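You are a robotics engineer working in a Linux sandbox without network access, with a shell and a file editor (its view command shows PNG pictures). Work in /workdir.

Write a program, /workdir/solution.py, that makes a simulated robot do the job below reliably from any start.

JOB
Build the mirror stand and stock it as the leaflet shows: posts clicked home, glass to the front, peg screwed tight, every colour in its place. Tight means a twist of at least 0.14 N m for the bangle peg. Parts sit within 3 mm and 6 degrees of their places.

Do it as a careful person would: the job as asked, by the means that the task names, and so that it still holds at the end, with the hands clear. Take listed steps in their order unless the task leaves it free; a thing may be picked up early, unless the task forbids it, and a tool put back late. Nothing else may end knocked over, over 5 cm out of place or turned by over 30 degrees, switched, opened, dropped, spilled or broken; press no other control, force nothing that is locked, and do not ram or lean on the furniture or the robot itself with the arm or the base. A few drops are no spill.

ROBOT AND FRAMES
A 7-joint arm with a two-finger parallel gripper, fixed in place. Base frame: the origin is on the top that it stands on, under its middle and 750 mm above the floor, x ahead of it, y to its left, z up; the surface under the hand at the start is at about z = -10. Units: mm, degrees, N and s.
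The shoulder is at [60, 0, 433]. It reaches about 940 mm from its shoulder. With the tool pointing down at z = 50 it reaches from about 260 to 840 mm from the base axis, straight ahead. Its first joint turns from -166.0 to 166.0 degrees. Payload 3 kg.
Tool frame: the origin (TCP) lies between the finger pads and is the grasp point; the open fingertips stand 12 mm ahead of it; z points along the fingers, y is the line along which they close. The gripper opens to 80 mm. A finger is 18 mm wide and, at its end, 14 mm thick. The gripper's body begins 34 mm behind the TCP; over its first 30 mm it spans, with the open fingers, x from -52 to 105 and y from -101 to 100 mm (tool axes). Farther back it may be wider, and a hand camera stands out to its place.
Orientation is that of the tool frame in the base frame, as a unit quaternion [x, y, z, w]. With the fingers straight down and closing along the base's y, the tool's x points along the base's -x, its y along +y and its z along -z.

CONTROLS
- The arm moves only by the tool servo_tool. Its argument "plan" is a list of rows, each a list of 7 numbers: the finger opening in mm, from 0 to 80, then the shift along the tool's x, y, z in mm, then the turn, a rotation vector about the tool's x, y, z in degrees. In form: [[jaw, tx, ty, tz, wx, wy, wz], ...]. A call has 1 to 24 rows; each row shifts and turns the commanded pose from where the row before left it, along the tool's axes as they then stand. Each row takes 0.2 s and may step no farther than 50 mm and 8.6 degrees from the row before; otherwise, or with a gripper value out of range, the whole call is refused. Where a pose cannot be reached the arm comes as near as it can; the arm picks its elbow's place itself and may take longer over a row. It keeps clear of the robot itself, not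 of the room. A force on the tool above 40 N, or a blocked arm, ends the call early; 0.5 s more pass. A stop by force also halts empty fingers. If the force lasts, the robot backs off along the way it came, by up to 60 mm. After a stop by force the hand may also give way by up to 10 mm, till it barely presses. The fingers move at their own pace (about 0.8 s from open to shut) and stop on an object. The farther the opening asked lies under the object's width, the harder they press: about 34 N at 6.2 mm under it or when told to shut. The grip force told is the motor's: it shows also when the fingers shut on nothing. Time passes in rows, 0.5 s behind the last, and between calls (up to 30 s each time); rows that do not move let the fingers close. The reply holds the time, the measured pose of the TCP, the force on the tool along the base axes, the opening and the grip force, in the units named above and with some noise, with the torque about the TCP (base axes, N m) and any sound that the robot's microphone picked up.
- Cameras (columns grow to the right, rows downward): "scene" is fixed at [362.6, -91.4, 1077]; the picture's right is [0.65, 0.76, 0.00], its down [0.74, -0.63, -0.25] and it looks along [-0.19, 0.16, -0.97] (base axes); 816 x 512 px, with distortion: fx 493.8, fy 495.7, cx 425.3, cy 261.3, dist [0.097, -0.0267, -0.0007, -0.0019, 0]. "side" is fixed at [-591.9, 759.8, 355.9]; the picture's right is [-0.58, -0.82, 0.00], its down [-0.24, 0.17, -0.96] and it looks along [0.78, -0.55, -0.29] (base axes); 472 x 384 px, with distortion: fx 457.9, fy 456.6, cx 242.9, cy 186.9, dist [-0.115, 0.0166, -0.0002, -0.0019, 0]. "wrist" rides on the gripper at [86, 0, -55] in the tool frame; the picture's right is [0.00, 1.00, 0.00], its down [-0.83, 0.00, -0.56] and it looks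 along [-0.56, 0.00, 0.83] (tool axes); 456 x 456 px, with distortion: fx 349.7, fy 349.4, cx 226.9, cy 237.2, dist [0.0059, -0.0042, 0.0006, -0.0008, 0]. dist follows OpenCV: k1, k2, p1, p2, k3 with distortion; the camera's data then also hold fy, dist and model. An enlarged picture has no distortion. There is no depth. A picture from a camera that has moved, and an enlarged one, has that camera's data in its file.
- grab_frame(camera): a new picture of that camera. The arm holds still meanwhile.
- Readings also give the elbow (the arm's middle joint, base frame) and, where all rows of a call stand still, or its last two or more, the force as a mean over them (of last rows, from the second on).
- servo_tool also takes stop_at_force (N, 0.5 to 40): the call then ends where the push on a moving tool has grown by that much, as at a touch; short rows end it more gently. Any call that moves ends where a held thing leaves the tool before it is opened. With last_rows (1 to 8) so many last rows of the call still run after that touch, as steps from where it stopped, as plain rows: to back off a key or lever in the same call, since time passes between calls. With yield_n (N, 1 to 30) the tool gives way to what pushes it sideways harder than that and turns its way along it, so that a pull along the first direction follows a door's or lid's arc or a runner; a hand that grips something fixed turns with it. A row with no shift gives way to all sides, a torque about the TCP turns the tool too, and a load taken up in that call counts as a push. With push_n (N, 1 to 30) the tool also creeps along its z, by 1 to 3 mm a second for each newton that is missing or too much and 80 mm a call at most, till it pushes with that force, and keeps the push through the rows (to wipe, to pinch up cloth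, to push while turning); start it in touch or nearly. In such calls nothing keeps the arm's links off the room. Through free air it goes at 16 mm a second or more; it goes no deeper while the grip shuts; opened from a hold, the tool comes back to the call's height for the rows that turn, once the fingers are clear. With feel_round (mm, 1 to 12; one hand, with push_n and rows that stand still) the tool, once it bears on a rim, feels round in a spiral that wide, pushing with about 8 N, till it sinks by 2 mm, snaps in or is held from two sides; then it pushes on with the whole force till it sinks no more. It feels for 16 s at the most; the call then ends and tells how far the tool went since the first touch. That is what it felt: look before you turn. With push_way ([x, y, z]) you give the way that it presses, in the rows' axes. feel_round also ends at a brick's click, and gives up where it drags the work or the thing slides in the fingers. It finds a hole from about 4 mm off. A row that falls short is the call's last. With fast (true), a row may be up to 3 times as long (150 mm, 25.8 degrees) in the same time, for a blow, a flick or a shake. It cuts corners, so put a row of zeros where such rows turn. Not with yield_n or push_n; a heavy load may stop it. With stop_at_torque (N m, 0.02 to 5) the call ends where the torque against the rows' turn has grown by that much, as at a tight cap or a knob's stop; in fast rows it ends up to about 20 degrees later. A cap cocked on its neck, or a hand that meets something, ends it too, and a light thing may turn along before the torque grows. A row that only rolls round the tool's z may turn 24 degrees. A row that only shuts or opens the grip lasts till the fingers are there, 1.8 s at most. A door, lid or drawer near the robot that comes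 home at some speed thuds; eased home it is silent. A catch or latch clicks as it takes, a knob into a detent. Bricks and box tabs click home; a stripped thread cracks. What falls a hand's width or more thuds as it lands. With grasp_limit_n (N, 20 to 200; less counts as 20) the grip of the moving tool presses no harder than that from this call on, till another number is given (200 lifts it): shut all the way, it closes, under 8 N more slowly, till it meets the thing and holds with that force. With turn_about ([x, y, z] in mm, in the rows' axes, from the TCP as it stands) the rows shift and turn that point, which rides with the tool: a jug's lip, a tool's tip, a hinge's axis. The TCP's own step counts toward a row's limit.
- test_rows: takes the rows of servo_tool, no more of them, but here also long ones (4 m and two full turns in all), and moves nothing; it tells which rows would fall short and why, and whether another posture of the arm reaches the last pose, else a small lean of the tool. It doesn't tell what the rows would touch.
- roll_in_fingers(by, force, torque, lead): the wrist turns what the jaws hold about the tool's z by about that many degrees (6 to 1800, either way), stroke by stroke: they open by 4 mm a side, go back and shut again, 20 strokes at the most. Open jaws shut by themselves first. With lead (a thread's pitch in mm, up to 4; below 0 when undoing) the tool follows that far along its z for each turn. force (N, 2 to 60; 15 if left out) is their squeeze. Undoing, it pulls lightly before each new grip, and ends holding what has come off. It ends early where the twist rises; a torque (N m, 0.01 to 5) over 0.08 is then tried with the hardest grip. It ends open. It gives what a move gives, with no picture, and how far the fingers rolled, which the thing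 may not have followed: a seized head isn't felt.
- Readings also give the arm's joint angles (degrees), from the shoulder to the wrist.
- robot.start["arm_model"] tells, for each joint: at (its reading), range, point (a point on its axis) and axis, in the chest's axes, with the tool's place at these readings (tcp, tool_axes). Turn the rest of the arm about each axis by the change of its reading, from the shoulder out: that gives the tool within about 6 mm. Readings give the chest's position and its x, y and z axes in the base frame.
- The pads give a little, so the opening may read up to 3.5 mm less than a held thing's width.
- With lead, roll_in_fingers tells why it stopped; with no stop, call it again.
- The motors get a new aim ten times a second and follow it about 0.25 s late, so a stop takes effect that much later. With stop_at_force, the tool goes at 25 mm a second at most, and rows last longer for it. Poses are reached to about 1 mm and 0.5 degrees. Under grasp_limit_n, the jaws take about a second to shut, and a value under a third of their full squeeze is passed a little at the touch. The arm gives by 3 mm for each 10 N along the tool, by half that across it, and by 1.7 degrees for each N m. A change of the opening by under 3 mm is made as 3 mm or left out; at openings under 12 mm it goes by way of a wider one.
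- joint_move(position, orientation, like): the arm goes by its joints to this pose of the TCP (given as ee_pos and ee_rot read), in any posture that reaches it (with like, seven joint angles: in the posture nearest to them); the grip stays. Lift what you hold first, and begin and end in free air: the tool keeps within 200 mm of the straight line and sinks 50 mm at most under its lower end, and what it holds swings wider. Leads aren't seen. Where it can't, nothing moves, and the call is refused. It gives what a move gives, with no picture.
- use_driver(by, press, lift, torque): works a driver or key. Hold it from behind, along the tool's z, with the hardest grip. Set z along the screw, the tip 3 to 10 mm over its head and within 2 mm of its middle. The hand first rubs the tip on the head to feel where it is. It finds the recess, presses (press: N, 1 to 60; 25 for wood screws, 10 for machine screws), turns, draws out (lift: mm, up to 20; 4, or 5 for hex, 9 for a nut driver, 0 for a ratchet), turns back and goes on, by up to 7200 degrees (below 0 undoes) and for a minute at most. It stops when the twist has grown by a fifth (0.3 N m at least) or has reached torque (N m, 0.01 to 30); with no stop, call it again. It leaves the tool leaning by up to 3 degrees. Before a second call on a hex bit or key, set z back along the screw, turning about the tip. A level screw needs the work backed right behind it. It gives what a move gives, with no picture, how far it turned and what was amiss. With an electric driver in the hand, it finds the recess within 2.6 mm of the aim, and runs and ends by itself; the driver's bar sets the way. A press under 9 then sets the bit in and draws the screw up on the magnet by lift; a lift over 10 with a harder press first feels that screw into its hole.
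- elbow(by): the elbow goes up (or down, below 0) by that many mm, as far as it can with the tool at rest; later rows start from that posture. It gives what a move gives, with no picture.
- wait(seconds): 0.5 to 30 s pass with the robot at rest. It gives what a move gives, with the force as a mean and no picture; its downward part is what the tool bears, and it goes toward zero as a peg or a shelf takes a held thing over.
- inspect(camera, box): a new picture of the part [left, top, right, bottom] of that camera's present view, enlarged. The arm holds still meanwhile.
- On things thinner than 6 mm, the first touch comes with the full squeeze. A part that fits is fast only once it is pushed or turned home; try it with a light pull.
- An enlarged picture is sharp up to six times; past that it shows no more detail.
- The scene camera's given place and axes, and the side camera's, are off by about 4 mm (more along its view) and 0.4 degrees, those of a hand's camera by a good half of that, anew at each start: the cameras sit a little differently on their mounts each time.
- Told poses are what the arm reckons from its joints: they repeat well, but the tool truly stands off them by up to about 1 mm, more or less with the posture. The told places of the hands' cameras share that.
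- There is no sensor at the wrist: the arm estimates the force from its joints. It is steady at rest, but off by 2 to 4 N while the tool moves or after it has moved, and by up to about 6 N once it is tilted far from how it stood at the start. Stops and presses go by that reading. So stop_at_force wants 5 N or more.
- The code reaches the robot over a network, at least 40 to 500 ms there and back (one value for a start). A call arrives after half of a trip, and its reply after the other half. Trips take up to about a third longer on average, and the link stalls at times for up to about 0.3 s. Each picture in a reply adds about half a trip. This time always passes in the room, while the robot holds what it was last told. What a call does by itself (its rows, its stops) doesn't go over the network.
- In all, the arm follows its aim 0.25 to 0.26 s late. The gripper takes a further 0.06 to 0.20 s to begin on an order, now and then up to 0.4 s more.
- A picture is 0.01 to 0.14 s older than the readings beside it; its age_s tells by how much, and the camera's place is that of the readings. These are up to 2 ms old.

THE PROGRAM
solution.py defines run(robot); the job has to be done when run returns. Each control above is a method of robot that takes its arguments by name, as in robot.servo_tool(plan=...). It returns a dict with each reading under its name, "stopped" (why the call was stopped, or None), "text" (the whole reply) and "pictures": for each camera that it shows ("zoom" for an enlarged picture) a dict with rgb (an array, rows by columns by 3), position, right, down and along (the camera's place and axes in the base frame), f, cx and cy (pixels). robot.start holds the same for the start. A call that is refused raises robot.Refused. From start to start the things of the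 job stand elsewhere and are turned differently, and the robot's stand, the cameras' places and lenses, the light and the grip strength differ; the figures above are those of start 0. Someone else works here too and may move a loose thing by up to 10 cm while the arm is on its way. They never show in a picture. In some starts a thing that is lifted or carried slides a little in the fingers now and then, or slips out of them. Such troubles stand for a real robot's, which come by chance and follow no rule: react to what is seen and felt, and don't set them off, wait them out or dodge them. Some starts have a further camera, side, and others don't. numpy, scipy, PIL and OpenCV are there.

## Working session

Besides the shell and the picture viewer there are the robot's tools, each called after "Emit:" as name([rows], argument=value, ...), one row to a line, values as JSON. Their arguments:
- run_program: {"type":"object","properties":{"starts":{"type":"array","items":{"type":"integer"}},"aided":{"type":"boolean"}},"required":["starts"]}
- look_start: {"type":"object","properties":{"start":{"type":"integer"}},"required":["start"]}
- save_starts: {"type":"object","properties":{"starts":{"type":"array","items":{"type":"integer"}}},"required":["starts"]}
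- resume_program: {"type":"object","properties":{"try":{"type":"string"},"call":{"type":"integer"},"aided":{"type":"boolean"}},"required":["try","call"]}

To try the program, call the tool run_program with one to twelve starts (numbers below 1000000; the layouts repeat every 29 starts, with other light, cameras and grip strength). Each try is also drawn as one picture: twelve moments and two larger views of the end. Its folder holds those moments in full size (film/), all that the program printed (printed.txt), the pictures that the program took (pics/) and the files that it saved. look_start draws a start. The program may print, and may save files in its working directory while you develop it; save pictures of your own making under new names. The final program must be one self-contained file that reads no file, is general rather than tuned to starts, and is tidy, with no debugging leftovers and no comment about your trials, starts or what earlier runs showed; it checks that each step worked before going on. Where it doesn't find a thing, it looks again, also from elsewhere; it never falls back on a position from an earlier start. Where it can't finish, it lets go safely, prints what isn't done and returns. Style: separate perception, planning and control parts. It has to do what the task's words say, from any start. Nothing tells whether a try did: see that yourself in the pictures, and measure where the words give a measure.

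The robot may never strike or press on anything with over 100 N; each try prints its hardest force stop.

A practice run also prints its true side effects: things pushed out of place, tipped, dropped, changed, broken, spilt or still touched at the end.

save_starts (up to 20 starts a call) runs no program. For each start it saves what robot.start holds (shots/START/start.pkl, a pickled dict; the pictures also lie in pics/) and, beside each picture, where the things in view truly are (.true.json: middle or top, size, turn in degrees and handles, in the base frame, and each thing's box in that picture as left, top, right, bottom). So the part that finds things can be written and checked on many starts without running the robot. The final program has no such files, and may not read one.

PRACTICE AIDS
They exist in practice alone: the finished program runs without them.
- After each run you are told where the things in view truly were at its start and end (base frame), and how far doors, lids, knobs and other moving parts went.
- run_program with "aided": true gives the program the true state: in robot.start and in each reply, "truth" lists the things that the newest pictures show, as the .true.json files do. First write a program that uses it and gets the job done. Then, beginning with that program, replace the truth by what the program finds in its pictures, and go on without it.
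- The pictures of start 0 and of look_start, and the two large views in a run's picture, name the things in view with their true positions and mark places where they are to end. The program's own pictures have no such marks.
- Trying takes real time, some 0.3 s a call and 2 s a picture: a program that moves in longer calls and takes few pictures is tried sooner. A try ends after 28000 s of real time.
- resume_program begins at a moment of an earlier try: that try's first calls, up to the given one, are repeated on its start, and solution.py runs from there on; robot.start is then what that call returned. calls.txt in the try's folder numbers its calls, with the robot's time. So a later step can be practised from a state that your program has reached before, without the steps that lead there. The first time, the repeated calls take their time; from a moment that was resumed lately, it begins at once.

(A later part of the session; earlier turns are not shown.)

```bash
cd /workdir/dev; cat parts/20_kit.py
```

```text
# ============================================================== the kit's shapes


# Each colour is a stretch in the plane of log(red / green) and log(green / blue), as against
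# white: its two ends and its width, then its least and greatest log brightness.
COLOURS = {
    "red": ((0.75, 0.12), (1.6, -0.2), 0.17, -3, 1), "pink": ((0.45, -0.02), (0.52, -0.22), 0.075, -0.9, 1),
    "orange": ((0.5, 0.35), (0.64, 0.95), 0.06, -0.95, 1), "purple": ((0.32, -0.3), (0.52, -0.85), 0.09, -3, -0.2),
    "teal": ((-0.2, 0.1), (-1.0, -0.03), 0.1, -3, 1), "yellow": ((0.2, 0.58), (0.22, 1.4), 0.06, -3, 1),
    "gold": ((0.33, 0.55), (0.45, 1.35), 0.08, -3, 1), "walnut": ((0.27, 0.18), (0.42, 0.45), 0.045, -3, -0.35),
    "bristle": ((0.2, 0.1), (0.28, 0.18), 0.04, -1.4, -0.15), "bamboo": ((0.2, 0.31), (0.26, 0.41), 0.04, -1.6, 0.1),
    "cream": ((0.055, 0.085), (0.12, 0.17), 0.03, -1.1, 1), "white": ((0.0, 0.0), (0.07, 0.06), 0.04, -0.7, 1),
    "black": ((0.02, -0.03), (0.1, 0.07), 0.07, -5, -0.7)}
OWN = "own"  # stands for the colour that a part's name gives
CREAM = {np.inf: "cream"}


class Shape:
    """What is known of a rigid thing: its edges, the boxes that it fills and its colours."""

    def __init__(self, edges, boxes=Boxes(), profile=None):
        self.edges, self.boxes = edges, boxes
        self.profile = None if profile is None else np.array(profile, float)
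        self.heart, self.spots, self.bands, self.band_axis = edges.points.mean(0), np.zeros((0, 3)), {}, 2

    def painted(self, heart, bands, axis=2, spots=None):
        """The shape with colours that each reach up to a level along an axis; the plainest shows round its heart."""
        if spots is None:
            corners = self.boxes.corners()
            spots = np.random.default_rng(0).uniform(corners.min(0), corners.max(0), (900, 3))
            spots[::3] = heart + 9 * np.random.default_rng(0).uniform(-1, 1, (300, 3))
            spots = spots[self.boxes.grown(-2.3).distance(spots) == 0][:60]
        self.heart, self.spots, self.bands, self.band_axis = np.array(heart, float), np.array(spots, float), bands, axis
        return self

    def colours_at(self, points, own):
        names = np.array([own if name == OWN else name for name in self.bands.values()])
        return names[np.searchsorted(list(self.bands), points[:, self.band_axis])]

    def visible(self, eye):
        """The edge samples that an eye, given in the shape's frame, can see."""
        rows = self.edges.facing(eye)
        if self.profile is None:
            return rows[~self.boxes.grown(-1.0).hide(rows[:, :3], eye)]
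        ray = rows[:, None, :3] + unit(eye - rows[:, None, :3]) * np.arange(2.0, 120, 3)[:, None]
        radius = np.interp(ray[..., 2], self.profile[:, 1], self.profile[:, 0], 0, 0)
        return rows[~(norm(ray[..., :2]) < radius - 0.4).any(1)]

    @classmethod
    def turned(cls, profile, drums, step=3.0, soft=()):
        boxes = sum((Boxes.drum(*drum) for drum in drums), Boxes())
        return cls(Edges.lathe(profile, step, soft), boxes, profile)


# The board's frame lies in the middle of its top: x to the right, y to the back.
BOARD_HALF, BOARD_THICKNESS = (170, 75), 21.0
MORTISES = ((-88, 55), (88, 55))
STUD = (125, -25)
STUD_HEIGHT, STUD_COLLAR, STUD_PITCH, STUD_TURNS = 13.0, 1.5, 1.15, 3
HOLDER_POCKET = (-135, -22)
RACK_POCKET = (-32, -35)
WELLS = {"teal nail polish": (62, -48), "yellow nail polish": (62, 0)}
POCKET_DEPTH = 11.0
SOCKETS = {"red lipstick": -49.5, "pink lipstick": -16.5, "orange lipstick": 16.5, "purple lipstick": 49.5}
SOCKET_DEPTH = 24.0
BRUSH_HOLES = {"black powder brush": 20, "white blusher brush": -20}
BRUSH_HOLE_DEPTH = 41.0
TENON, POST_TOP, PIN_TOP = 12.0, 138.0, 148.0
CHAMFER = 0.7

# A tray's frame lies in the middle of its floor, turned about like the board's.
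TRAY_HALF = (115, 135)
TRAY_FLOOR, TRAY_RIM = 6.0, 4.0
POST_STANDS = ((0, -5), (-60, -5))
MIRROR_STAND = (0, 95)
RAIL_STAND = (0, -90, 8)
BRUSH_STANDS = {"black powder brush": (-75, 90), "white blusher brush": (-20, 90)}
POST_STAND_HEIGHT, MIRROR_STAND_HEIGHT, BRUSH_STAND_HEIGHT = 24.0, 32.0, 32.0

# The leaflet's frame lies in the middle of its lower edge, z up along the sheet.
LEAFLET_PLACE = pose(0, 160, -BOARD_THICKNESS) @ turn(x=-30)  # about, in the board's frame
LEAFLET_SIZE = (420, 302)
LEAFLET_PANEL = (57, 194.5, 18.4, 78.4)  # the brown picture of the board from above


def board_shape():
    edges = Edges.rectangle(170, 75, 0, trim=14, step=6)
    holes = Edges.rectangle(68.3, 18.35, 0, hole=True).at(pose(*RACK_POCKET))
    holes += Edges.rectangle(18.35, 40.3, 0, hole=True).at(pose(*HOLDER_POCKET))
    for xy in MORTISES:
        holes += Edges.rectangle(6.15, 9.15, 0, hole=True, step=1.5).at(pose(*xy))
    for xy in WELLS.values():
        holes += Edges.circle(14.3, 0, step=2.5).at(pose(*xy))
    (x, y), z = RACK_POCKET, (-BOARD_THICKNESS, 0)
    boxes = Boxes.spans((-170, 170, y + 18.3, 75, *z), (-170, 170, -75, y - 18.3, *z), (-170, x - 68.3, -75, 75, *z),
                        (x + 68.3, 170, -75, 75, *z), (-170, 170, -75, 75, -BOARD_THICKNESS, -POCKET_DEPTH))
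    return Shape(edges + holes.at(pose(z=-CHAMFER)), boxes + Boxes.drum(4, 0, STUD_HEIGHT, *STUD))


def tray_shape(fittings):
    x, y = TRAY_HALF
    edges = Edges.rectangle(x, y, TRAY_RIM, trim=14, step=6) + Edges.rectangle(x, y, -TRAY_FLOOR, -UP, trim=14, step=6)
    spans = [(-x, x, -y, y, -TRAY_FLOOR, 0)]
    for s in (-1, 1):
        spans += [(s * x, s * (x - 4.5), -y + 4, y - 4, 0, TRAY_RIM), (-x + 4, x - 4, s * y, s * (y - 4.5), 0, TRAY_RIM)]
    spans += [(cx - hx, cx + hx, cy - hy, cy + hy, 0, h) for cx, cy, hx, hy, h in fittings]
    spots = [(a * (x - 4), b * (y - 4), 0) for a in np.linspace(-1, 1, 7) for b in np.linspace(-1, 1, 7)]
    return Shape(edges.outline(), Boxes.spans(*spans)).painted((0, 0, 0), {np.inf: "bamboo"}, spots=spots)


def leaflet_shape():
    w, h = LEAFLET_SIZE[0] / 2, LEAFLET_SIZE[1]
    front, edges = (0, -1, 0), Edges()
    for (x0, x1, z0, z1), step in (((-w, w, 5, h), 30), (LEAFLET_PANEL, 4)):
        corners = [(x0, 0, z0), (x1, 0, z0), (x1, 0, z1), (x0, 0, z1), (x0, 0, z0)]
        edges = sum((Edges.line(a, b, front, front, step, trim=5) for a, b in zip(corners, corners[1:])), edges)
    spots = [(x, 0, z) for x in range(62, 191, 16) for z in (22, 62, 72, 108)]
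    shape = Shape(edges, Boxes.spans((-w, w, 0, 6, 0, h), (-w + 30, w - 30, 0, 130, 0, h - 60)))
    return shape.painted((126, 0, 65), {80: "walnut", np.inf: "white"}, spots=spots)


def post_shape():
    edges = Edges.lathe([(3.35, POST_TOP - 2), (3.35, PIN_TOP - 3.5), (2.05, PIN_TOP - 0.2)], 1.5, soft=(1,))
    edges += Edges.block(6, 9, 0, TENON - 1).rounded(0.8)
    boxes = Boxes.spans((-5.5, 5.5, -8.5, 8.5, 0, POST_TOP - 2), (-3.5, 3.5, -3.5, 3.5, POST_TOP - 4, PIN_TOP))
    for s in (-1, 1):
        edges += Edges.block(10.8, 3.7, TENON - 0.6, POST_TOP - 1.3, 2.5).rounded(1.7).at(pose(y=s * 7.25))
        boxes += Boxes.spans((-11, 11, s * 3.4, s * 11, TENON, POST_TOP))
    return Shape(edges, boxes).painted((0, 0, 74), {POST_TOP + 0.5: "walnut", np.inf: "gold"})


def block_shape(hx, hy, h, rounding, step, extra=Edges()):
    return Shape(Edges.block(hx, hy, 0, h, step).rounded(rounding) + extra, Boxes.spans((-hx, hx, -hy, hy, 0, h)))


def copies(edges, places):
    return sum((edges.at(pose(*xy)) for xy in places), Edges())


def rack_shape():
    sockets = copies(Edges.rectangle(9.8, 9.8, 28 - CHAMFER, hole=True), [(x, 0) for x in SOCKETS.values()])
    shape = block_shape(68, 18, 28, 1.5, 4, sockets)
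    walls = [(x - 6.7, x + 6.7) for x in (-33, 0, 33)] + [(-68, -59.3), (59.3, 68)]
    shape.boxes = Boxes.spans((-68, 68, 9.8, 18, 0, 28), (-68, 68, -18, -9.8, 0, 28), *[(*x, -18, 18, 0, 28) for x in walls])
    return shape.painted((0, 0, 24), CREAM)


def bangle_shape():
    edges = Edges.circle(27, 16, step=2.5) + Edges.circle(30, 16, n2=(1, 0), step=2.5).rounded(1.4)
    boxes = Boxes([pose(yaw=a) @ pose(28, 0, 8) for a in range(0, 360, 30)], [(2, 8, 8)] * 12)
    return Shape(edges, boxes)


def brush_shape(head):
    profile = [(5.1, 0), (6.6, 71), (7, 89), (head - 0.2, 111), (0.8 * head, 120.3)]
    drums = [(6.7, 0, 91), ((7 + head) / 2, 91, 102), (head - 1, 102, 117), (0.8 * head, 117, 122)]
    shape = Shape.turned(profile, drums, 2.5, soft=(3,)).painted((0, 0, 109), {71: OWN, 89: "gold", np.inf: "bristle"})
    shape.spots[1::2] = np.outer(4 + np.arange(len(shape.spots) // 2) * 25 % 64, UP)
    return shape


def peg_shape():
    shape = Shape.turned([(20, 0), (20, 40), (17, 48), (10, 52)], [(20, 0, 47), (14, 47, 52)], soft=(1, 2, 3))
    shape.edges += Edges.circle(5, 0, (0, -1), (0, -1), 2)
    return shape.painted((0, 0, 26), CREAM)


def holder_shape():
    holes = copies(Edges.circle(6.9, 45 - CHAMFER, step=1.5), [(0, y) for y in BRUSH_HOLES.values()])
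    return block_shape(18, 40, 45, 1.5, 3, holes).painted((0, 0, 30), CREAM)


def rail_shape():
    holes = copies(Edges.circle(3.7, 12, step=1.2), [(x, 0) for x, _ in MORTISES])
    return block_shape(102, 11, 12, 1.2, 5, holes).painted((0, 0, 6), {np.inf: "walnut"})


def mirror_shape():
    return block_shape(82, 3, 124, 0.5, 4).painted((0, 0, 62), {-2.9: "glass", np.inf: "cream"}, axis=1)


def lipstick_shape():
    shape = block_shape(9.5, 9.5, 72, 1.5, 2.5, Edges.rectangle(9.4, 9.4, 24, step=2.5, trim=2))
    return shape.painted((0, 0, 64), {24: "gold", np.inf: OWN})


def polish_shape():
    shape = Shape.turned([(10.5, 0), (13.8, 3.1), (13.9, 29), (8, 35.7), (7, 66)], [(14, 0, 33), (7.5, 33, 66)], 2.5, (1,))
    return shape.painted((0, 0, 22), {36: OWN, np.inf: "white"})


def finger_marks():
    """The edges of the open fingers' pads, in the tool's frame."""
    x, tip, heel, side = 8.8, 9.55, -5.4, (1, 0, 0)
    edges = Edges()
    for s in (-1, 1):
        for a, b in (((x, 41, tip), (x, 49, tip)), ((x, 41, heel), (x, 47, heel)), ((-x, 41, heel), (-x, 47, heel)),
                     ((x, 49.15, 9), (x, 49.15, -5)), ((-7, 48.2, heel), (6, 48.2, heel))):
            edges += Edges.line(np.multiply(a, (1, s, 1)), np.multiply(b, (1, s, 1)), side, side, 0.4, trim=0.5)
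    return Shape(edges)


BOARD = board_shape()
PARTS_TRAY = tray_shape([(*xy, 15, 15, POST_STAND_HEIGHT) for xy in POST_STANDS]
                        + [(x, MIRROR_STAND[1], 9, 12, MIRROR_STAND_HEIGHT) for x in (-55, 55)]
                        + [(x, RAIL_STAND[1], 5, 25, RAIL_STAND[2]) for x in (-50, 50)])
STOCK_TRAY = tray_shape([(*xy, 11, 11, BRUSH_STAND_HEIGHT) for xy in BRUSH_STANDS.values()])
LEAFLET = leaflet_shape()
FINGER_MARKS = finger_marks()
ROOM = Boxes.spans((-1500, 1500, -1500, 500, -100, 0), (-1500, 1500, 370, 500, 0, 1500))  # table and wall behind the board

# The robot's stand and trunk in the base frame, and its hand in the tool's frame.
STAND = Boxes.spans((-196, 147, -130, 215, 70, 100)) + Boxes.drum(118, -20, 70) + Boxes.drum(28, 100, 1300, -159, 175)
TRUNK = Boxes.spans((-95, 105, -92, 92, 100, 118)) + Boxes.drum(70, 100, 240, 60, 0) + Boxes.drum(58, 240, 500, 60, 0)
CAMERA = pose(84.9, -0.8, -54.4) @ turn(y=-34.21) @ pose(yaw=90)  # the wrist camera as told, in the tool's frame
PALM = (Boxes.spans((-14, 14, -101, 100, -40, -34), (-20, 20, -102, 101, -60, -38), (-24, 24, -104, 102, -100, -60),
                    (-53, -24, -15, 15, -100, -50), (-32, 32, -105, 92, -135, -98), (72, 106, -15, 15, -80, -47))
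        + Boxes.drum(45, -165, -98) + Boxes([pose(55, 0, -83) @ turn(y=-24)], [(36, 5, 6)]))


def finger_boxes(opening, closed=None):
    """The fingers at an opening, or all that they sweep from there to a narrower one."""
    inner, outer = (opening if closed is None else closed) / 2, opening / 2
    spans = []
    for s in (-1, 1):
        spans += [(-6.5, 6.5, s * inner, s * (outer + 14), 9, 12), (-8.8, 8.8, s * inner, s * (outer + 14), -7, 9.5),
                  (-10, 10, s * (inner + 8), s * (outer + 21), -18, -7),
                  (-11, 11, s * (inner + 8), s * (outer + 28), -34, -18)]
    return Boxes.spans(*spans)


DOWN = np.diag([-1.0, 1.0, -1.0, 1.0])
PAD_MIDDLE = 3.0  # the pads' two grooves cross this far ahead of the TCP


class Grasp:
    """A way to hold a thing: the tool's pose in the thing's frame, the width there and a cost."""

    def __init__(self, T, width, cost=0.0):
        self.T, self.width, self.cost, self.family = T, width, cost, None
        self.lean = angle_between(T[:3, 2], -UP)


def grasps(points, yaws, leans, width, roll=0, depth=PAD_MIDDLE):
    """Grasps with the hand at each yaw and leaning either way, at points (toward the camera, across, height, cost)."""
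    return [Grasp(pose(yaw=yaw) @ pose(-p[0], *p[1:3]) @ turn(x=roll) @ DOWN @ turn(y=lean) @ pose(z=-depth),
                  width, p[3] + abs(lean) / 30)
            for p in points for yaw in yaws for lean in {s * a for a in leans for s in (1, -1)}]


def by_ends(length, yaws):
    """Grasps on both ends of a thing that lies."""
    return sum((grasps([(0, 0, length / 2, 3)], yaws, (0,), length, roll) for roll in (-90, 90)), [])


def by_bristles(width):
    """Grasps on a brush's head, also askew."""
    askew = sum((grasps([(0, 0, 112, 4)], ALL_ROUND, (90,), width - 1, roll, 6) for roll in (-30, -15, 15, 30)), [])
    return grasps([(0, 0, 111, 0)], ALL_ROUND, (0, 60), width) + grasps([(0, 0, 111, 0)], ALL_ROUND, (90,), width, 0, 6) + askew


class Kind:
    """A sort of loose part.  Its frame lies in the middle of its foot as it stands in place.

    It looks the same after a turn by symmetry (0: round), comes to rest in one of the attitudes
    on a level top, and sits as deep as stand in its holder on the tray.
    """

    def __init__(self, shape, height, symmetry, attitudes, ways_to_hold, stand=0.0):
        self.shape, self.height, self.stand = shape, height, stand
        self.attitudes = [raised(A, -shape.edges.at(A).points[:, 2].min(initial=0)) for A in attitudes]
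        clear = box_clearance(PALM, [grasp.T for grasp in ways_to_hold], shape.boxes) > 1.5
        self.grasps = list(itertools.compress(ways_to_hold, clear))
        self.round = symmetry == 0
        self.turns = range(0, 360, symmetry or 15)
        self.middle = np.array([0, 0, height / 2])
        spins = np.array([pose(yaw=a) for a in self.turns])
        for grasp in self.grasps:  # grasps that the symmetry makes alike share a family
            grasp.family = min(T.tobytes() for T in np.rint(100 * spins @ grasp.T + 0.01).astype(int))

    def aligned(self, T, like):
        """Of the poses that look the same as T, the one nearest to another."""
        D = inv(T) @ like
        yaw = np.degrees(np.arctan2(D[1, 0] - D[0, 1], D[0, 0] + D[1, 1]))
        return T @ pose(yaw=yaw if self.round else yaw - wrap(yaw, self.turns.step))

    def misfit(self, T, wanted):
        """How far a part's middle is from where it is wanted, and by what angle it is off."""
        middle = pose(*self.middle)
        return apart(T @ middle, self.aligned(wanted, T) @ middle)


UPRIGHT, ON_SIDE, ON_BACK = pose(), turn(y=90), turn(x=90)
HALVES, CROSSWISE, QUARTERS, ALL_ROUND = (0, 180), (90, 270), (0, 90, 180, 270), range(0, 360, 15)
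LEANS, FLAT = (0, 7, 14, 22, 30, 40, 50), (70, 90, 110, 130)

POST = Kind(post_shape(), PIN_TOP, 180, (ON_SIDE, ON_BACK, UPRIGHT), grasps([(0, 0, 122, 0)], HALVES, LEANS, 22)
            + grasps([(0, 0, 122, 3)], CROSSWISE, LEANS, 22)
            + grasps([(0, 0, z, 8 - z / 30) for z in np.linspace(17, 133, 7)], QUARTERS, (26, 35, 50, *FLAT, 145, 154), 22, 0, 6.5),
            POST_STAND_HEIGHT)
MIRROR = Kind(mirror_shape(), 124, 360, (),
              grasps([(x, 0, z, abs(x - 15) / 10 + (z - 102) / 30) for x in (0, -15, 15, 30) for z in (102, 113)],
                     HALVES, (0, 10, 20, 25, 30, 35), 6), MIRROR_STAND_HEIGHT)
RAIL = Kind(rail_shape(), 12, 180, (UPRIGHT, ON_BACK),
            grasps([(x, 0, z, abs(x - 25) / 15 + (z - 6) / 10) for x in (0, -25, 25, -70, 70) for z in (6, 10.5)],
                   HALVES, LEANS + (56,), 22))
PEG = Kind(peg_shape(), 52, 0, (UPRIGHT, ON_SIDE), grasps([(0, 0, 30, 0)], ALL_ROUND, (0, 35, 40, 45, 50), 39)
           + grasps([(0, 0, 24, -2)], ALL_ROUND, FLAT, 39) + by_ends(52, ALL_ROUND))
HOLDER = Kind(holder_shape(), 45, 180, (UPRIGHT, ON_SIDE, ON_BACK),
              grasps([(x, 0, z, abs(x) / 15 + (z - 28) / 12) for x in (0, -15, 15, -30, 30) for z in (28, 36, 44)],
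                     CROSSWISE, LEANS + (60,), 36))
RACK = Kind(rack_shape(), 28, 180, (UPRIGHT, ON_BACK),
            grasps([(x, 0, z, abs(x) / 20 + (z - 22) / 10) for x in (0, -20, 20, -40, 40, -58, 58) for z in (22, 28)],
                   HALVES, LEANS, 36)
            + [grasp for x, wall in ((0, 13.4), (-33, 13.4), (33, 13.4), (-63.65, 8.7), (63.65, 8.7))
               for z, leans in ((22, (0,)), (28, (0, 5)), (30.5, (0, 8, 14)))
               for grasp in grasps([(0, x, z, abs(x) / 20 + (z - 22) / 3)], CROSSWISE, leans, wall)])
LIPSTICK = Kind(lipstick_shape(), 72, 90, (UPRIGHT, ON_SIDE),
                grasps([(0, 0, 50, 0), (0, 0, 62, 0.8), (0, 0, 68, 1.4)], QUARTERS, LEANS, 19) + by_ends(72, QUARTERS)
                + grasps([(0, 0, z, 6 - z / 20) for z in (10, 28, 46, 64)], QUARTERS, (35, 50) + FLAT, 19, depth=7))
POLISH = Kind(polish_shape(), 66, 0, (UPRIGHT, ON_SIDE),
              grasps([(0, 0, 52, 0), (0, 0, 57, 0.4)], ALL_ROUND, (0, 45), 14)
              + grasps([(0, 0, 57, 2.4)], ALL_ROUND, (11, 20, 32, 70, 90), 14)
              + grasps([(0, 0, 19, 6)], ALL_ROUND, (45, 90, 130), 28) + by_ends(66, ALL_ROUND))
BANGLE = Kind(bangle_shape(), 16, 0, (UPRIGHT,),
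              grasps([(0, 0, 12, 0), (0, 0, 15, 0.4), (0, 0, 20, 3)], ALL_ROUND, (0, 15, 30, 45), 60))
BY_HANDLE = (grasps([(0, 0, z, abs(z - 75) / 30) for z in (80, 65, 50)], ALL_ROUND, (45,), 13)
             + grasps([(0, 0, z, abs(z - 75) / 30 - 2) for z in range(45, 81, 7)], ALL_ROUND, (90,), 13)
             + grasps([(0, 0, 70, 0.2)], ALL_ROUND, (110, 130), 13)
             + [grasp for lean in (90, 110, 130)  # the thin end lies so low that only the fingertips get at it
                for grasp in grasps([(0, 0, z, -z / 30) for z in (10, 20, 35)], ALL_ROUND, (lean,), 11, depth=lean / 10 - 2)])
POWDER_BRUSH = Kind(brush_shape(16), 123, 0, (turn(y=84.5), UPRIGHT), by_bristles(30) + BY_HANDLE, BRUSH_STAND_HEIGHT)
BLUSHER_BRUSH = Kind(brush_shape(11), 123, 0, (turn(y=87), UPRIGHT), by_bristles(20) + BY_HANDLE, BRUSH_STAND_HEIGHT)

for way in MIRROR.grasps:  # the camera should see past the mirror's end, down to its lower corner
    way.cost += 4 * (abs((way.T @ CAMERA)[0, 3]) < 90)
for way in POST.grasps + LIPSTICK.grasps + POLISH.grasps + POWDER_BRUSH.grasps + BLUSHER_BRUSH.grasps:
    way.cost += 4 * ramp(norm((way.T @ CAMERA)[:2, 3]), 55, 20)  # and it should see slim things from their side

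KINDS = {"first post": POST, "second post": POST, "mirror": MIRROR, "top rail": RAIL, "bangle peg": PEG,
         "brush holder": HOLDER, "lipstick rack": RACK, **dict.fromkeys(SOCKETS, LIPSTICK),
         **dict.fromkeys(WELLS, POLISH), "bangle": BANGLE,
         "black powder brush": POWDER_BRUSH, "white blusher brush": BLUSHER_BRUSH}


class Seat:
    """A place for a part: its pose there, how far above it starts to enter, and how far it may be left to sink."""

    def __init__(self, T, entry=0.0, sink=0.0, press=8.0, threaded=False):
        self.T, self.entry, self.sink, self.press, self.threaded = T, entry, sink, press, threaded
        self.final = False

    def on(self, board):
        seat = copy.copy(self)
        seat.T, seat.final = board @ self.T, True
        return seat


SEATS = {  # in the board's frame
    "first post": Seat(pose(*MORTISES[1], 0.5 - TENON), TENON, press=30),
    "second post": Seat(pose(*MORTISES[0], 0.5 - TENON), TENON, press=30),
    "mirror": Seat(pose(0, 55, 0.5), POST_TOP - TENON, press=12),
    "top rail": Seat(pose(0, 55, POST_TOP - TENON), PIN_TOP - POST_TOP, press=20),
    "bangle peg": Seat(pose(*STUD, STUD_COLLAR), STUD_HEIGHT - STUD_COLLAR, threaded=True),
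    "brush holder": Seat(pose(*HOLDER_POCKET, -POCKET_DEPTH), POCKET_DEPTH, 6),
    "lipstick rack": Seat(pose(*RACK_POCKET, -POCKET_DEPTH), POCKET_DEPTH, 9),
    **{name: Seat(pose(*RACK_POCKET) @ pose(x, 0, 28 - POCKET_DEPTH - SOCKET_DEPTH), SOCKET_DEPTH, 17)
       for name, x in SOCKETS.items()},
    **{name: Seat(pose(*xy, -POCKET_DEPTH), POCKET_DEPTH, 6) for name, xy in WELLS.items()},
    "bangle": Seat(pose(*STUD), 52, 12),
    **{name: Seat(pose(*HOLDER_POCKET) @ pose(0, y, 45 - POCKET_DEPTH - BRUSH_HOLE_DEPTH), BRUSH_HOLE_DEPTH, 26)
       for name, y in BRUSH_HOLES.items()}}
STEPS = (("first post", "second post"), ("mirror",), ("top rail",), ("bangle peg",), ("lipstick rack", "brush holder"),
         tuple(SOCKETS), ("yellow nail polish", "teal nail polish", "bangle"), tuple(BRUSH_HOLES))


class Part:
    def __init__(self, name):
        self.name, self.kind, self.colour = name, KINDS[name], name.split()[0]
        self.T = None  # where it is, if known and not in the hand
        self.last_place = None  # round where to look for it otherwise
        self.taken = self.placed = False
        self.missed_at = []  # places where a close look did not show it

    def credit(self, T):
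        """How far a sighting is to be believed."""
        return 0.75 ** sum(norm(apply(T, self.kind.middle) - place) < 25 for place in self.missed_at)

    def lose(self):
        self.last_place, self.T, self.placed = self.middle, None, False

    @property
    def middle(self):
        return apply(self.T, self.kind.middle)


class World:
    """Where everything is, as far as it has been seen."""

    def __init__(self):
        self.room = self.board = self.parts_tray = self.stock_tray = self.leaflet = None
        self.parts = {name: Part(name) for name in KINDS}
        self.mishaps = []  # tool poses at which something did not work

    @property
    def table(self):
        return self.board[2, 3] - BOARD_THICKNESS

    def seat(self, part):
        return SEATS[part.name].on(self.board)

    def depth_in_seat(self, part, T):
        """How far a part at T has entered its seat; 0 if it is elsewhere."""
        seat = self.seat(part)
        off = apply(inv(seat.T), T[:3, 3])
        return max(0.0, seat.entry - off[2]) * (norm(off[:2]) < 4.5 and part.kind.misfit(T, seat.T)[1] < 10)

    def stands(self, part):
        """The poses that a part would have in the stands on the trays."""
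        places = {POST: POST_STANDS, RAIL: [RAIL_STAND], MIRROR: [(*MIRROR_STAND, 0, yaw) for yaw in HALVES]}
        return ([self.parts_tray @ pose(*place) for place in places.get(part.kind, ())]
                + [self.stock_tray @ pose(*xy) for xy in BRUSH_STANDS.values() if part.name in BRUSH_STANDS])

    @property
    def tops(self):
        return (self.parts_tray, TRAY_HALF), (self.stock_tray, TRAY_HALF), (self.board, BOARD_HALF)

    def floor(self, points):
        """The height of the table, tray, board or fitted block under each point."""
        z = np.full(len(points), self.table)
        blocks = [p for p in self.parts.values() if p.placed and p.kind in (RACK, HOLDER)]
        for T, half in (*self.tops, *((raised(p.T, p.kind.height), p.kind.shape.edges.points[:, :2].max(0)) for p in blocks)):
            z[(abs(apply(inv(T), points)[:, :2]) < half).all(1)] = max(T[2, 3], self.table)
        return z

    def riders(self, T):
        """A thing's pose and, for a tray or the board, the poses of the parts on it."""
        return [T] + [part.T for top, half in self.tops if top is T for part in self.parts.values()
                      if part.T is not None and (abs(apply(inv(T), part.middle)[:2]) < half).all()]

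    def slide(self, T, motion):
        for rider in self.riders(T):
            rider[:] = motion @ rider

    @contextlib.contextmanager
    def supposing(self, T, motion):
        """The world as it would be with the thing at a pose slid along."""
        before = [(rider, rider.copy()) for rider in self.riders(T)]
        self.slide(T, motion)
        yield
        for rider, place in before:
            rider[:] = place

    @contextlib.contextmanager
    def without(self, poses):
        """The world as it would be with the things at some poses gone."""
        with contextlib.ExitStack() as stack:
            for T in poses:
                stack.enter_context(self.supposing(T, pose(z=-2000)))
            yield

    def mistrust(self, tool):
        """The cost of a tool pose for being like those that did not work."""
        return sum(4 * ramp(norm(np.divide(apart(tool, T), (60, 60))), 1, 0) for T in self.mishaps)

    def move_board(self, T):
        for part in self.parts.values():
            if part.placed:
                part.T = T @ inv(self.board) @ part.T
        self.board = T

    def over_table(self, points):
        """Which points lie within the spread of things that stand on the table."""
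        feet = [apply(T, np.array([(x, y, 0) for x in (-1, 1) for y in (-1, 1)]) * (*TRAY_HALF, 0))
                for T in (self.parts_tray, self.stock_tray, pose())]
        feet += [] if self.leaflet is None else [LEAFLET.boxes.at(self.leaflet).corners()[:8]]
        hull = cv2.convexHull(np.vstack(feet)[:, :2].astype(np.float32))
        return np.array([cv2.pointPolygonTest(hull, (float(x), float(y)), False) > 0 for x, y, _ in points])

    def fixtures(self):
        if self.board is None:
            return Boxes()
        if self.leaflet is None:
            leaflet = LEAFLET.boxes.grown((140, 35, 10)).at(self.board @ LEAFLET_PLACE)
        else:
            leaflet = LEAFLET.boxes.at(self.leaflet)
        return (ROOM.at(raised(self.room, self.table - self.room[2, 3])) + BOARD.boxes.at(self.board) + leaflet
                + PARTS_TRAY.boxes.at(self.parts_tray) + STOCK_TRAY.boxes.at(self.stock_tray))

    def assembly(self):
        """The shape of the board with what is fixed on it."""
        fixed = [(p.kind.shape, SEATS[p.name].T) for p in self.parts.values() if p.placed and p.kind in (POST, RACK, HOLDER)]
        return Shape(sum((shape.edges.at(T) for shape, T in fixed), BOARD.edges),
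                     sum((shape.boxes.at(T) for shape, T in fixed), BOARD.boxes))

    def loose_on_board(self):
        loose = [p for p in self.parts.values() if p.placed and p.kind not in (POST, RACK, HOLDER)]
        return sum((p.kind.shape.boxes.at(p.T) for p in loose), Boxes())

    def solids(self, *but):
        """The boxes of the parts whose places are known."""
        known = [p for p in self.parts.values() if p.T is not None and p not in but]
        return sum((p.kind.shape.boxes.at(p.T) for p in known), Boxes())

    def haunts(self):
        """The room that the parts outside the stands may take up once someone has moved them."""
        loose = [p for p in self.parts.values() if p.T is not None and not p.placed and not (p.kind.stand and p.T[2, 2] > 0.9)]
        corners = [p.kind.shape.boxes.at(p.T).corners() for p in loose]
        return Boxes.spans(*(np.column_stack([c.min(0), c.max(0)]) for c in corners)).grown((100, 100, 0))

    def obstacles(self, *but):
        return self.solids(*but) + self.fixtures()
```

```bash
cd /workdir/dev; cat parts/60_control.py parts/62_eyes.py
```

```text
# ======================================================================= control


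class Setback(Exception):
    """A step did not work out; the job may try it again."""


class Moved(Setback):
    """A thing is not where the plan has it."""


class DeadEnd(Exception):
    """The job cannot go on."""


class Arm:
    """The robot's controls in terms of poses, with its latest readings."""

    def __init__(self, robot):
        self.robot, self.reading = robot, robot.start
        self.lenses = robot.start["pictures"]
        self.jaw = 80.0
        self.calibration, self.cast = Calibration(), None
        self.sounds = ""
        self.aim = self.told  # the commanded pose, from which the rows go on

    def call(self, control, **arguments):
        try:
            reply = getattr(self.robot, control)(**arguments)
        except self.robot.Refused as refusal:
            raise Setback(f"{control} was refused: {refusal}") from refusal
        if "ee_pos" in reply:
            self.reading = reply
        self.sounds += str(reply.get("heard", ""))
        return reply

    @property
    def told(self):
        T = pose(*self.reading["ee_pos"])
        T[:3, :3] = Rotation.from_quat(self.reading["ee_rot"]).as_matrix()
        return T

    @property
    def tool(self):
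        return self.calibration.correction(self.joints) @ self.told

    @property
    def joints(self):
        return np.array(self.reading["joint angles"], float)

    @property
    def width(self):
        return self.reading["grip_width"]

    @property
    def force(self):
        return np.array(self.reading.get("mean force", self.reading["force"]), float)

    def rows(self, poses):
        steps = [inv(a) @ b for a, b in zip(poses, poses[1:])]
        return [[float(v) for v in (self.jaw, *S[:3, 3], *rotvec(S))] for S in steps]

    def reaches(self, poses):
        """Whether the tool can be led through the poses from the present posture."""
        some = np.array(poses)[np.linspace(0, len(poses) - 1, min(len(poses), 24)).astype(int)]
        some = inv(self.calibration.correction(self.joints)) @ some
        try:
            reply = self.call("test_rows", plan=self.rows([self.aim, *some]))
        except Setback:
            return False
        return "row" not in str(reply.get("would fall short", ""))

    def move(self, *poses, step=40.0, **options):
        """Moves the tool in straight lines; tells whether something stopped it or it fell far short."""
        points = [self.aim]
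        for goal in inv(self.calibration.correction(self.joints)) @ np.array(poses):
            n = 1 + int(max(np.divide(apart(points[-1], goal), (step, 8.0))))
            points += [blend(points[-1], goal, k / n) for k in range(1, n + 1)]
        for k in range(0, len(points) - 1, 24):
            part = points[k:k + 25]
            stopped = self.call("servo_tool", plan=self.rows(part), **options)["stopped"]
            self.aim = part[-1]
            if stopped:
                passed = [blend(a, b, t) for a, b in zip(part, part[1:]) for t in np.linspace(0, 1, 200 // len(part))]
                self.aim = min(passed, key=lambda T: np.hypot(*apart(T, self.told)))
            astray = max(np.divide(apart(self.aim, self.told), (5.0, 1.5)))
            if "measured" in str(stopped) or astray > 1:
                log('offset', self.told[:3, 3] - self.aim[:3, 3], rotvec(inv(self.aim) @ self.told))
                self.aim = self.told
            self.aim = shifted(self.aim, (self.told - self.aim)[:3, 3] / 2)  # half of a miss is taken to be lasting
            if stopped or astray > 3:
                return True
        return False

    def nudge(self, by, **options):
        return self.move(shifted(self.calibration.correction(self.joints) @ self.aim, by), **options)

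    def set_jaw(self, opening, **options):
        self.jaw = float(opening)
        self.call("servo_tool", plan=[[self.jaw, 0, 0, 0, 0, 0, 0]] * 3, **options)

    def take_posture(self, q):
        """Goes to a posture by the joints; tells whether the robot agreed to."""
        T = arm_frames(q)[0, 7]
        try:
            reply = self.call("joint_move", position=T[:3, 3].tolist(),
                              orientation=Rotation.from_matrix(T[:3, :3]).as_quat().tolist(), like=q.tolist())
        except Setback:
            return False
        self.aim = self.told
        if reply["stopped"]:
            raise Setback("the arm was stopped on its way")
        return True

    def swing(self, path):
        """Goes along a straight joint path by the joints, in halves where the robot refuses; tells whether it got there."""
        if self.take_posture(path[-1]):
            return True
        if len(path) < 3:
            return self.follow(path)
        return self.swing(path[:len(path) // 2 + 1]) and self.swing(path[len(path) // 2:])

    def follow(self, path):
        """Leads the tool along a joint path, slowly if it holds something; tells whether it got there."""
        tools = arm_frames(path + self.calibration.bias)[:, 7]
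        marks, step = [0], 44 if self.jaw else 20
        for k in range(1, len(path) - 1):
            if max(np.divide(apart(tools[marks[-1]], tools[k + 1]), (step, 8))) > 1:
                marks.append(k)
        short = self.move(*tools[marks[1:] + [-1]], step=step + 4.0)
        if self.reading["stopped"]:
            raise Setback("the arm was stopped on its way")
        return not short

    def look(self, points, margin=8.0):
        """An enlarged wrist picture of some points and a margin round them."""
        lens = self.lenses["wrist"]
        size = lens["rgb"].shape[0]
        p = apply(inv(self.tool @ self.calibration.camera), points)
        depth = np.maximum(p[:, 2:], 20)
        uv, pad = (lens["cx"], lens["cy"]) + lens["f"] * p[:, :2] / depth, lens["f"] * margin / depth
        low, high = np.clip((uv - pad).min(0), 0, size), np.clip((uv + pad).max(0), 0, size)
        side = int(np.clip((high - low).max(), size / 5, size))
        left, top = (int(v) for v in np.clip((low + high - side) / 2, 0, size - side))
        reply = self.call("inspect", camera="wrist", box=[left, top, left + side, top + side])
        view = View(reply["pictures"]["zoom"], self.joints, self.cast)
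        self.calibration.place(view)
        view.blinds = finger_boxes(self.width).grown(0.5).at(view.tool) + STAND + TRUNK
        return view

    def overview(self, camera):
        """A camera's whole view."""
        height, width = self.lenses[camera]["rgb"].shape[:2]
        return View(self.call("inspect", camera=camera, box=[0, 0, width, height])["pictures"]["zoom"])


class Scout:
    """Moves the arm about in free air and keeps the world up to date with what the cameras show."""

    def __init__(self, arm, world):
        self.arm, self.world = arm, world
        self.load = Boxes()  # what the hand holds, in the tool's frame
        self.target = None  # where the tool was last sent

    def travel(self, q, onward=()):
        """Brings the tool to where a posture has it, with the arm so that it can go on to the further poses."""
        arm, world = self.arm, self.world
        hand = PALM + finger_boxes(max(arm.jaw, arm.width))
        ends = [arm_frames(q)[0, 7], *onward]
        self.target, planned = ends[-1], solve_joints(ends[-1][None], q)[0]
        for by_joints in (False, True):
            path = plan_path(world, arm.joints, q, hand, self.load)
            if path is None:
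                keep('nopath', world=world, a=arm.joints, b=q, hand=hand, load=self.load)
                raise Setback("there is no free way for the arm")
            tools = [*arm_frames(path[::2])[:, 7], *ends]
            if by_joints:
                for leg, roomy in legs(world, path, hand + self.load):
                    if not (arm.swing if roomy else arm.follow)(leg):
                        break
            elif comes_through(world, arm.joints, tools, planned) and arm.reaches(tools):
                if arm.follow(path) and comes_through(world, arm.joints, ends, planned):
                    return
        log('by joints', q, arm.joints)
        if apart(arm.told, ends[0])[0] > 8 or (onward and not arm.reaches(onward)):
            raise Setback("the arm does not reach there")

    def look_round(self, points, distance, count, margin, slant=25.0, ignore=()):
        """Pictures of some points from several sides."""
        views = []
        for _ in range(count):
            q = plan_view(self.world, self.arm.joints, points, distance, [v.T for v in views], slant, self.load, ignore)
            if q is not None:
                self.travel(q)
                if self.arm.jaw < 80 and not len(self.load.T):
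                    self.arm.set_jaw(80)
                views.append(self.arm.look(points, margin))
                views[-1].blinds += self.load.at(views[-1].tool)
        if not views:
            raise Setback("there is no place to look from")
        return views

    def withdraw(self):
        """Takes the hand up and clear of everything."""
        return self.world.board is None or bool(self.look_over(self.world.board[:3, 3], 1))

    def find_layout(self):
        """Finds the board and the trays roughly, with the arm held high at one heading after another."""
        arm, world = self.arm, self.world
        arm.move(raised(arm.tool, max(0.0, 400 - arm.tool[2, 3])))
        table = TableMap()
        side = np.sign(arm.tool[1, 3]) or 1
        for heading in (85, 30, -30, -85, 0):
            arm.take_posture(np.array([side * heading, -20, 0, 120, 0, 102, 0.0]))
            for camera in ("scene", "wrist"):
                table.add(arm.overview(camera))
            poses, shown = table.layout()
            log('layout', shown)
            if shown > 0.7:
                break
        if shown < 0.4:
            raise Setback("the board and the trays are not to be seen")
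        world.board, world.parts_tray, world.stock_tray = poses
        world.room = world.board.copy()

    def measure_board(self):
        """Finds the board exactly, and calibrates the arm and its camera on it."""
        arm, world = self.arm, self.world
        points = apply(world.board, [(x, y, 0) for x in (-170, 0, 170) for y in (-75, 0, 75)])
        for distance in (300, 360):
            views = self.look_round(points, distance, 6, 25)
            fingers = [arm.look(apply(arm.tool, [(0, side * 45, 2)]), 24) for side in (-1, 1)]
            for view in fingers:
                view.blinds = Boxes()
            keep('calibration', views=views, fingers=fingers, board=world.board)
            calibration, world.board = calibrate(views, fingers, world.board)
            if calibration is not None:
                break
        else:
            raise Setback("the board does not show clearly")
        arm.calibration, arm.cast = calibration, np.median([view.white[1:] for view in views], 0)
        for view in views:
            calibration.place(view)
        log('board', world.board[:3, 3], yaw_of(world.board))
        world.room = world.board.copy()
        for tray in (world.parts_tray, world.stock_tray):
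            tray[2, 3] = world.table + TRAY_FLOOR
        return views

    def look_over(self, centre, count=3):
        """Wide pictures of the table round a point."""
        points = disc_grid(160, 110) + (*centre[:2], self.world.table + 36)
        return self.look_round(points, 400, count, 150, 20)

    def measure_tray(self, rough, shape):
        views = []
        for _ in range(2):
            views += self.look_over(rough[:3, 3])
            score, tray = locate_tray(views, shape, rough)
            log('tray', score)
            if score > LIKELY:
                return tray, views
        raise Setback("a tray does not show clearly")

    def measure_leaflet(self, views):
        """Finds the leaflet; as long as it is not found, all the room where it may stand is avoided."""
        world = self.world
        points = apply(world.board @ LEAFLET_PLACE, [(x, -40, z) for x in (0, 125, 250) for z in (40, 120)])
        for _ in range(2):
            views += self.look_round(points, 400, 1, 200, 45)
            score, leaflet = locate_leaflet(views, world)
            log('leaflet', score)
            if score > SURE:
                world.leaflet = leaflet
                return

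    def survey(self):
        """Finds the board, the leaflet, the trays and the parts that show plainly."""
        world = self.world
        self.find_layout()
        views = self.measure_board()
        self.measure_leaflet(views)
        world.stock_tray, stock_views = self.measure_tray(world.stock_tray, STOCK_TRAY)
        world.parts_tray, parts_views = self.measure_tray(world.parts_tray, PARTS_TRAY)
        views += stock_views + parts_views
        keep('survey', views=views, world=world)
        for part in world.parts.values():
            part.last_place = (world.parts_tray if part.kind in (POST, MIRROR, RAIL, PEG) else world.stock_tray)[:3, 3]
            self.spot(part, views, part.last_place, SURE)
        return True

    def spot(self, part, views, centre, least, radius=330):
        """Takes a part's pose from the views if it shows well enough; gives the best sighting anyway."""
        score, T = locate(views, self.world, part, centre, radius)
        log('spot', part.name, score, None if T is None else np.array([apply(T, part.kind.middle), T[:3, 2]]).ravel())
        if score > least:
            part.T = T
        return score, T

    def review(self, views):
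        """Brings the trays and the loose parts that some views show up to date."""
        world = self.world
        for tray, shape in ((world.parts_tray, PARTS_TRAY), (world.stock_tray, STOCK_TRAY)):
            tray[:] = relocate_tray(views, shape, tray)
        for part in world.parts.values():
            if part.T is not None and not part.placed:
                part.last_place, part.T = part.middle, relocate(views, world, part)

    def find_lost(self):
        """Searches for every part whose place is not known: round where it was last, then all over the table."""
        world = self.world
        stops = apply(world.board, [(0, 0, 0), (330, 60, 0), (500, -150, 0), (0, -220, 0), (-500, -150, 0), (-330, 60, 0)])
        while lost := [part for part in world.parts.values() if part.T is None]:
            part = lost[0]
            centres = [part.last_place] + sorted(stops, key=lambda stop: norm(stop - part.last_place))
            for least, centre in itertools.product((SURE, LIKELY), centres):
                views = self.look_over(centre)
                keep('search', views=views, world=world, name=part.name)
                self.review(views)
                score, T = self.spot(part, views, centre, SURE)
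                if part.T is None and score > 0.3:
                    views += self.look_round(part.kind.shape.boxes.at(T).corners(), 260, 2, 45)
                    self.spot(part, views, apply(T, part.kind.middle), least, 100)
                for other in lost[1:]:
                    if other.T is None:
                        self.spot(other, views, centre, SURE)
                if part.T is not None:
                    break
            else:
                raise DeadEnd(f"the {part.name} is not to be found")

    def track_board(self, part):
        """Brings the board's pose up to date by a look at a part's seat, from elsewhere if it does not show."""
        world, boxes = self.world, part.kind.shape.boxes
        points = apply(world.seat(part).T, boxes.corners() * (1, 1, 0))
        view = self.arm.look(points, 70)
        blinds = world.loose_on_board() + (Boxes() if part.T is None else boxes.at(part.T))
        board, score = fit_board([view], world, (blinds + self.load.at(view.tool)).grown(1.0), points.mean(0))
        log('board', score, board[:3, 3] - world.board[:3, 3], yaw_of(inv(world.board) @ board))
        keep('seat', view=view, T=board, T0=world.board, blinds=blinds, shape=world.assembly())
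        if score > 0.45:
            world.move_board(board)
        else:
            self.find_board()

    def find_board(self):
        """Brings the board's pose up to date by wide views, even if it has slid far."""
        world = self.world
        views = self.look_round(BOARD.boxes.at(world.board).corners(), 340, 3, 110)
        board, score = fit_board(views, world, world.loose_on_board().grown(1.0), world.board[:3, 3], 120, 36)
        log('board again', score, board[:3, 3] - world.board[:3, 3], yaw_of(inv(world.board) @ board))
        if score > 0.4:
            world.move_board(board)

    def check(self, part, seat=None):
        """Looks at a part from where the hand is and takes its pose from that; tells whether it is there."""
        view = self.arm.look(part.kind.shape.boxes.at(part.T).corners())
        T = fit_closely(view, part, self.world.obstacles(part).grown(-0.5), seat)
        if T is None:
            part.missed_at.append(part.middle)
            part.lose()
        part.T = T
        return T is not None

    def inspect_work(self):
        """Looks at the board from several sides; a part that is not in its place any more counts as lost."""
        world = self.world
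        placed = [part for part in world.parts.values() if part.placed]
        views = self.look_round(np.array([part.middle for part in placed]), 340, 3, 70, 35, placed)
        board, score = fit_board(views, world, world.loose_on_board().grown(1.0), world.board[:3, 3])
        if score > 0.4:
            world.move_board(board)
        keep('final', views=views, world=world)
        for part in placed:
            if part.kind not in (POST, PEG, RACK, HOLDER) and relocate(views, world, part, 0.3) is None:
                part.lose()
        return True
```

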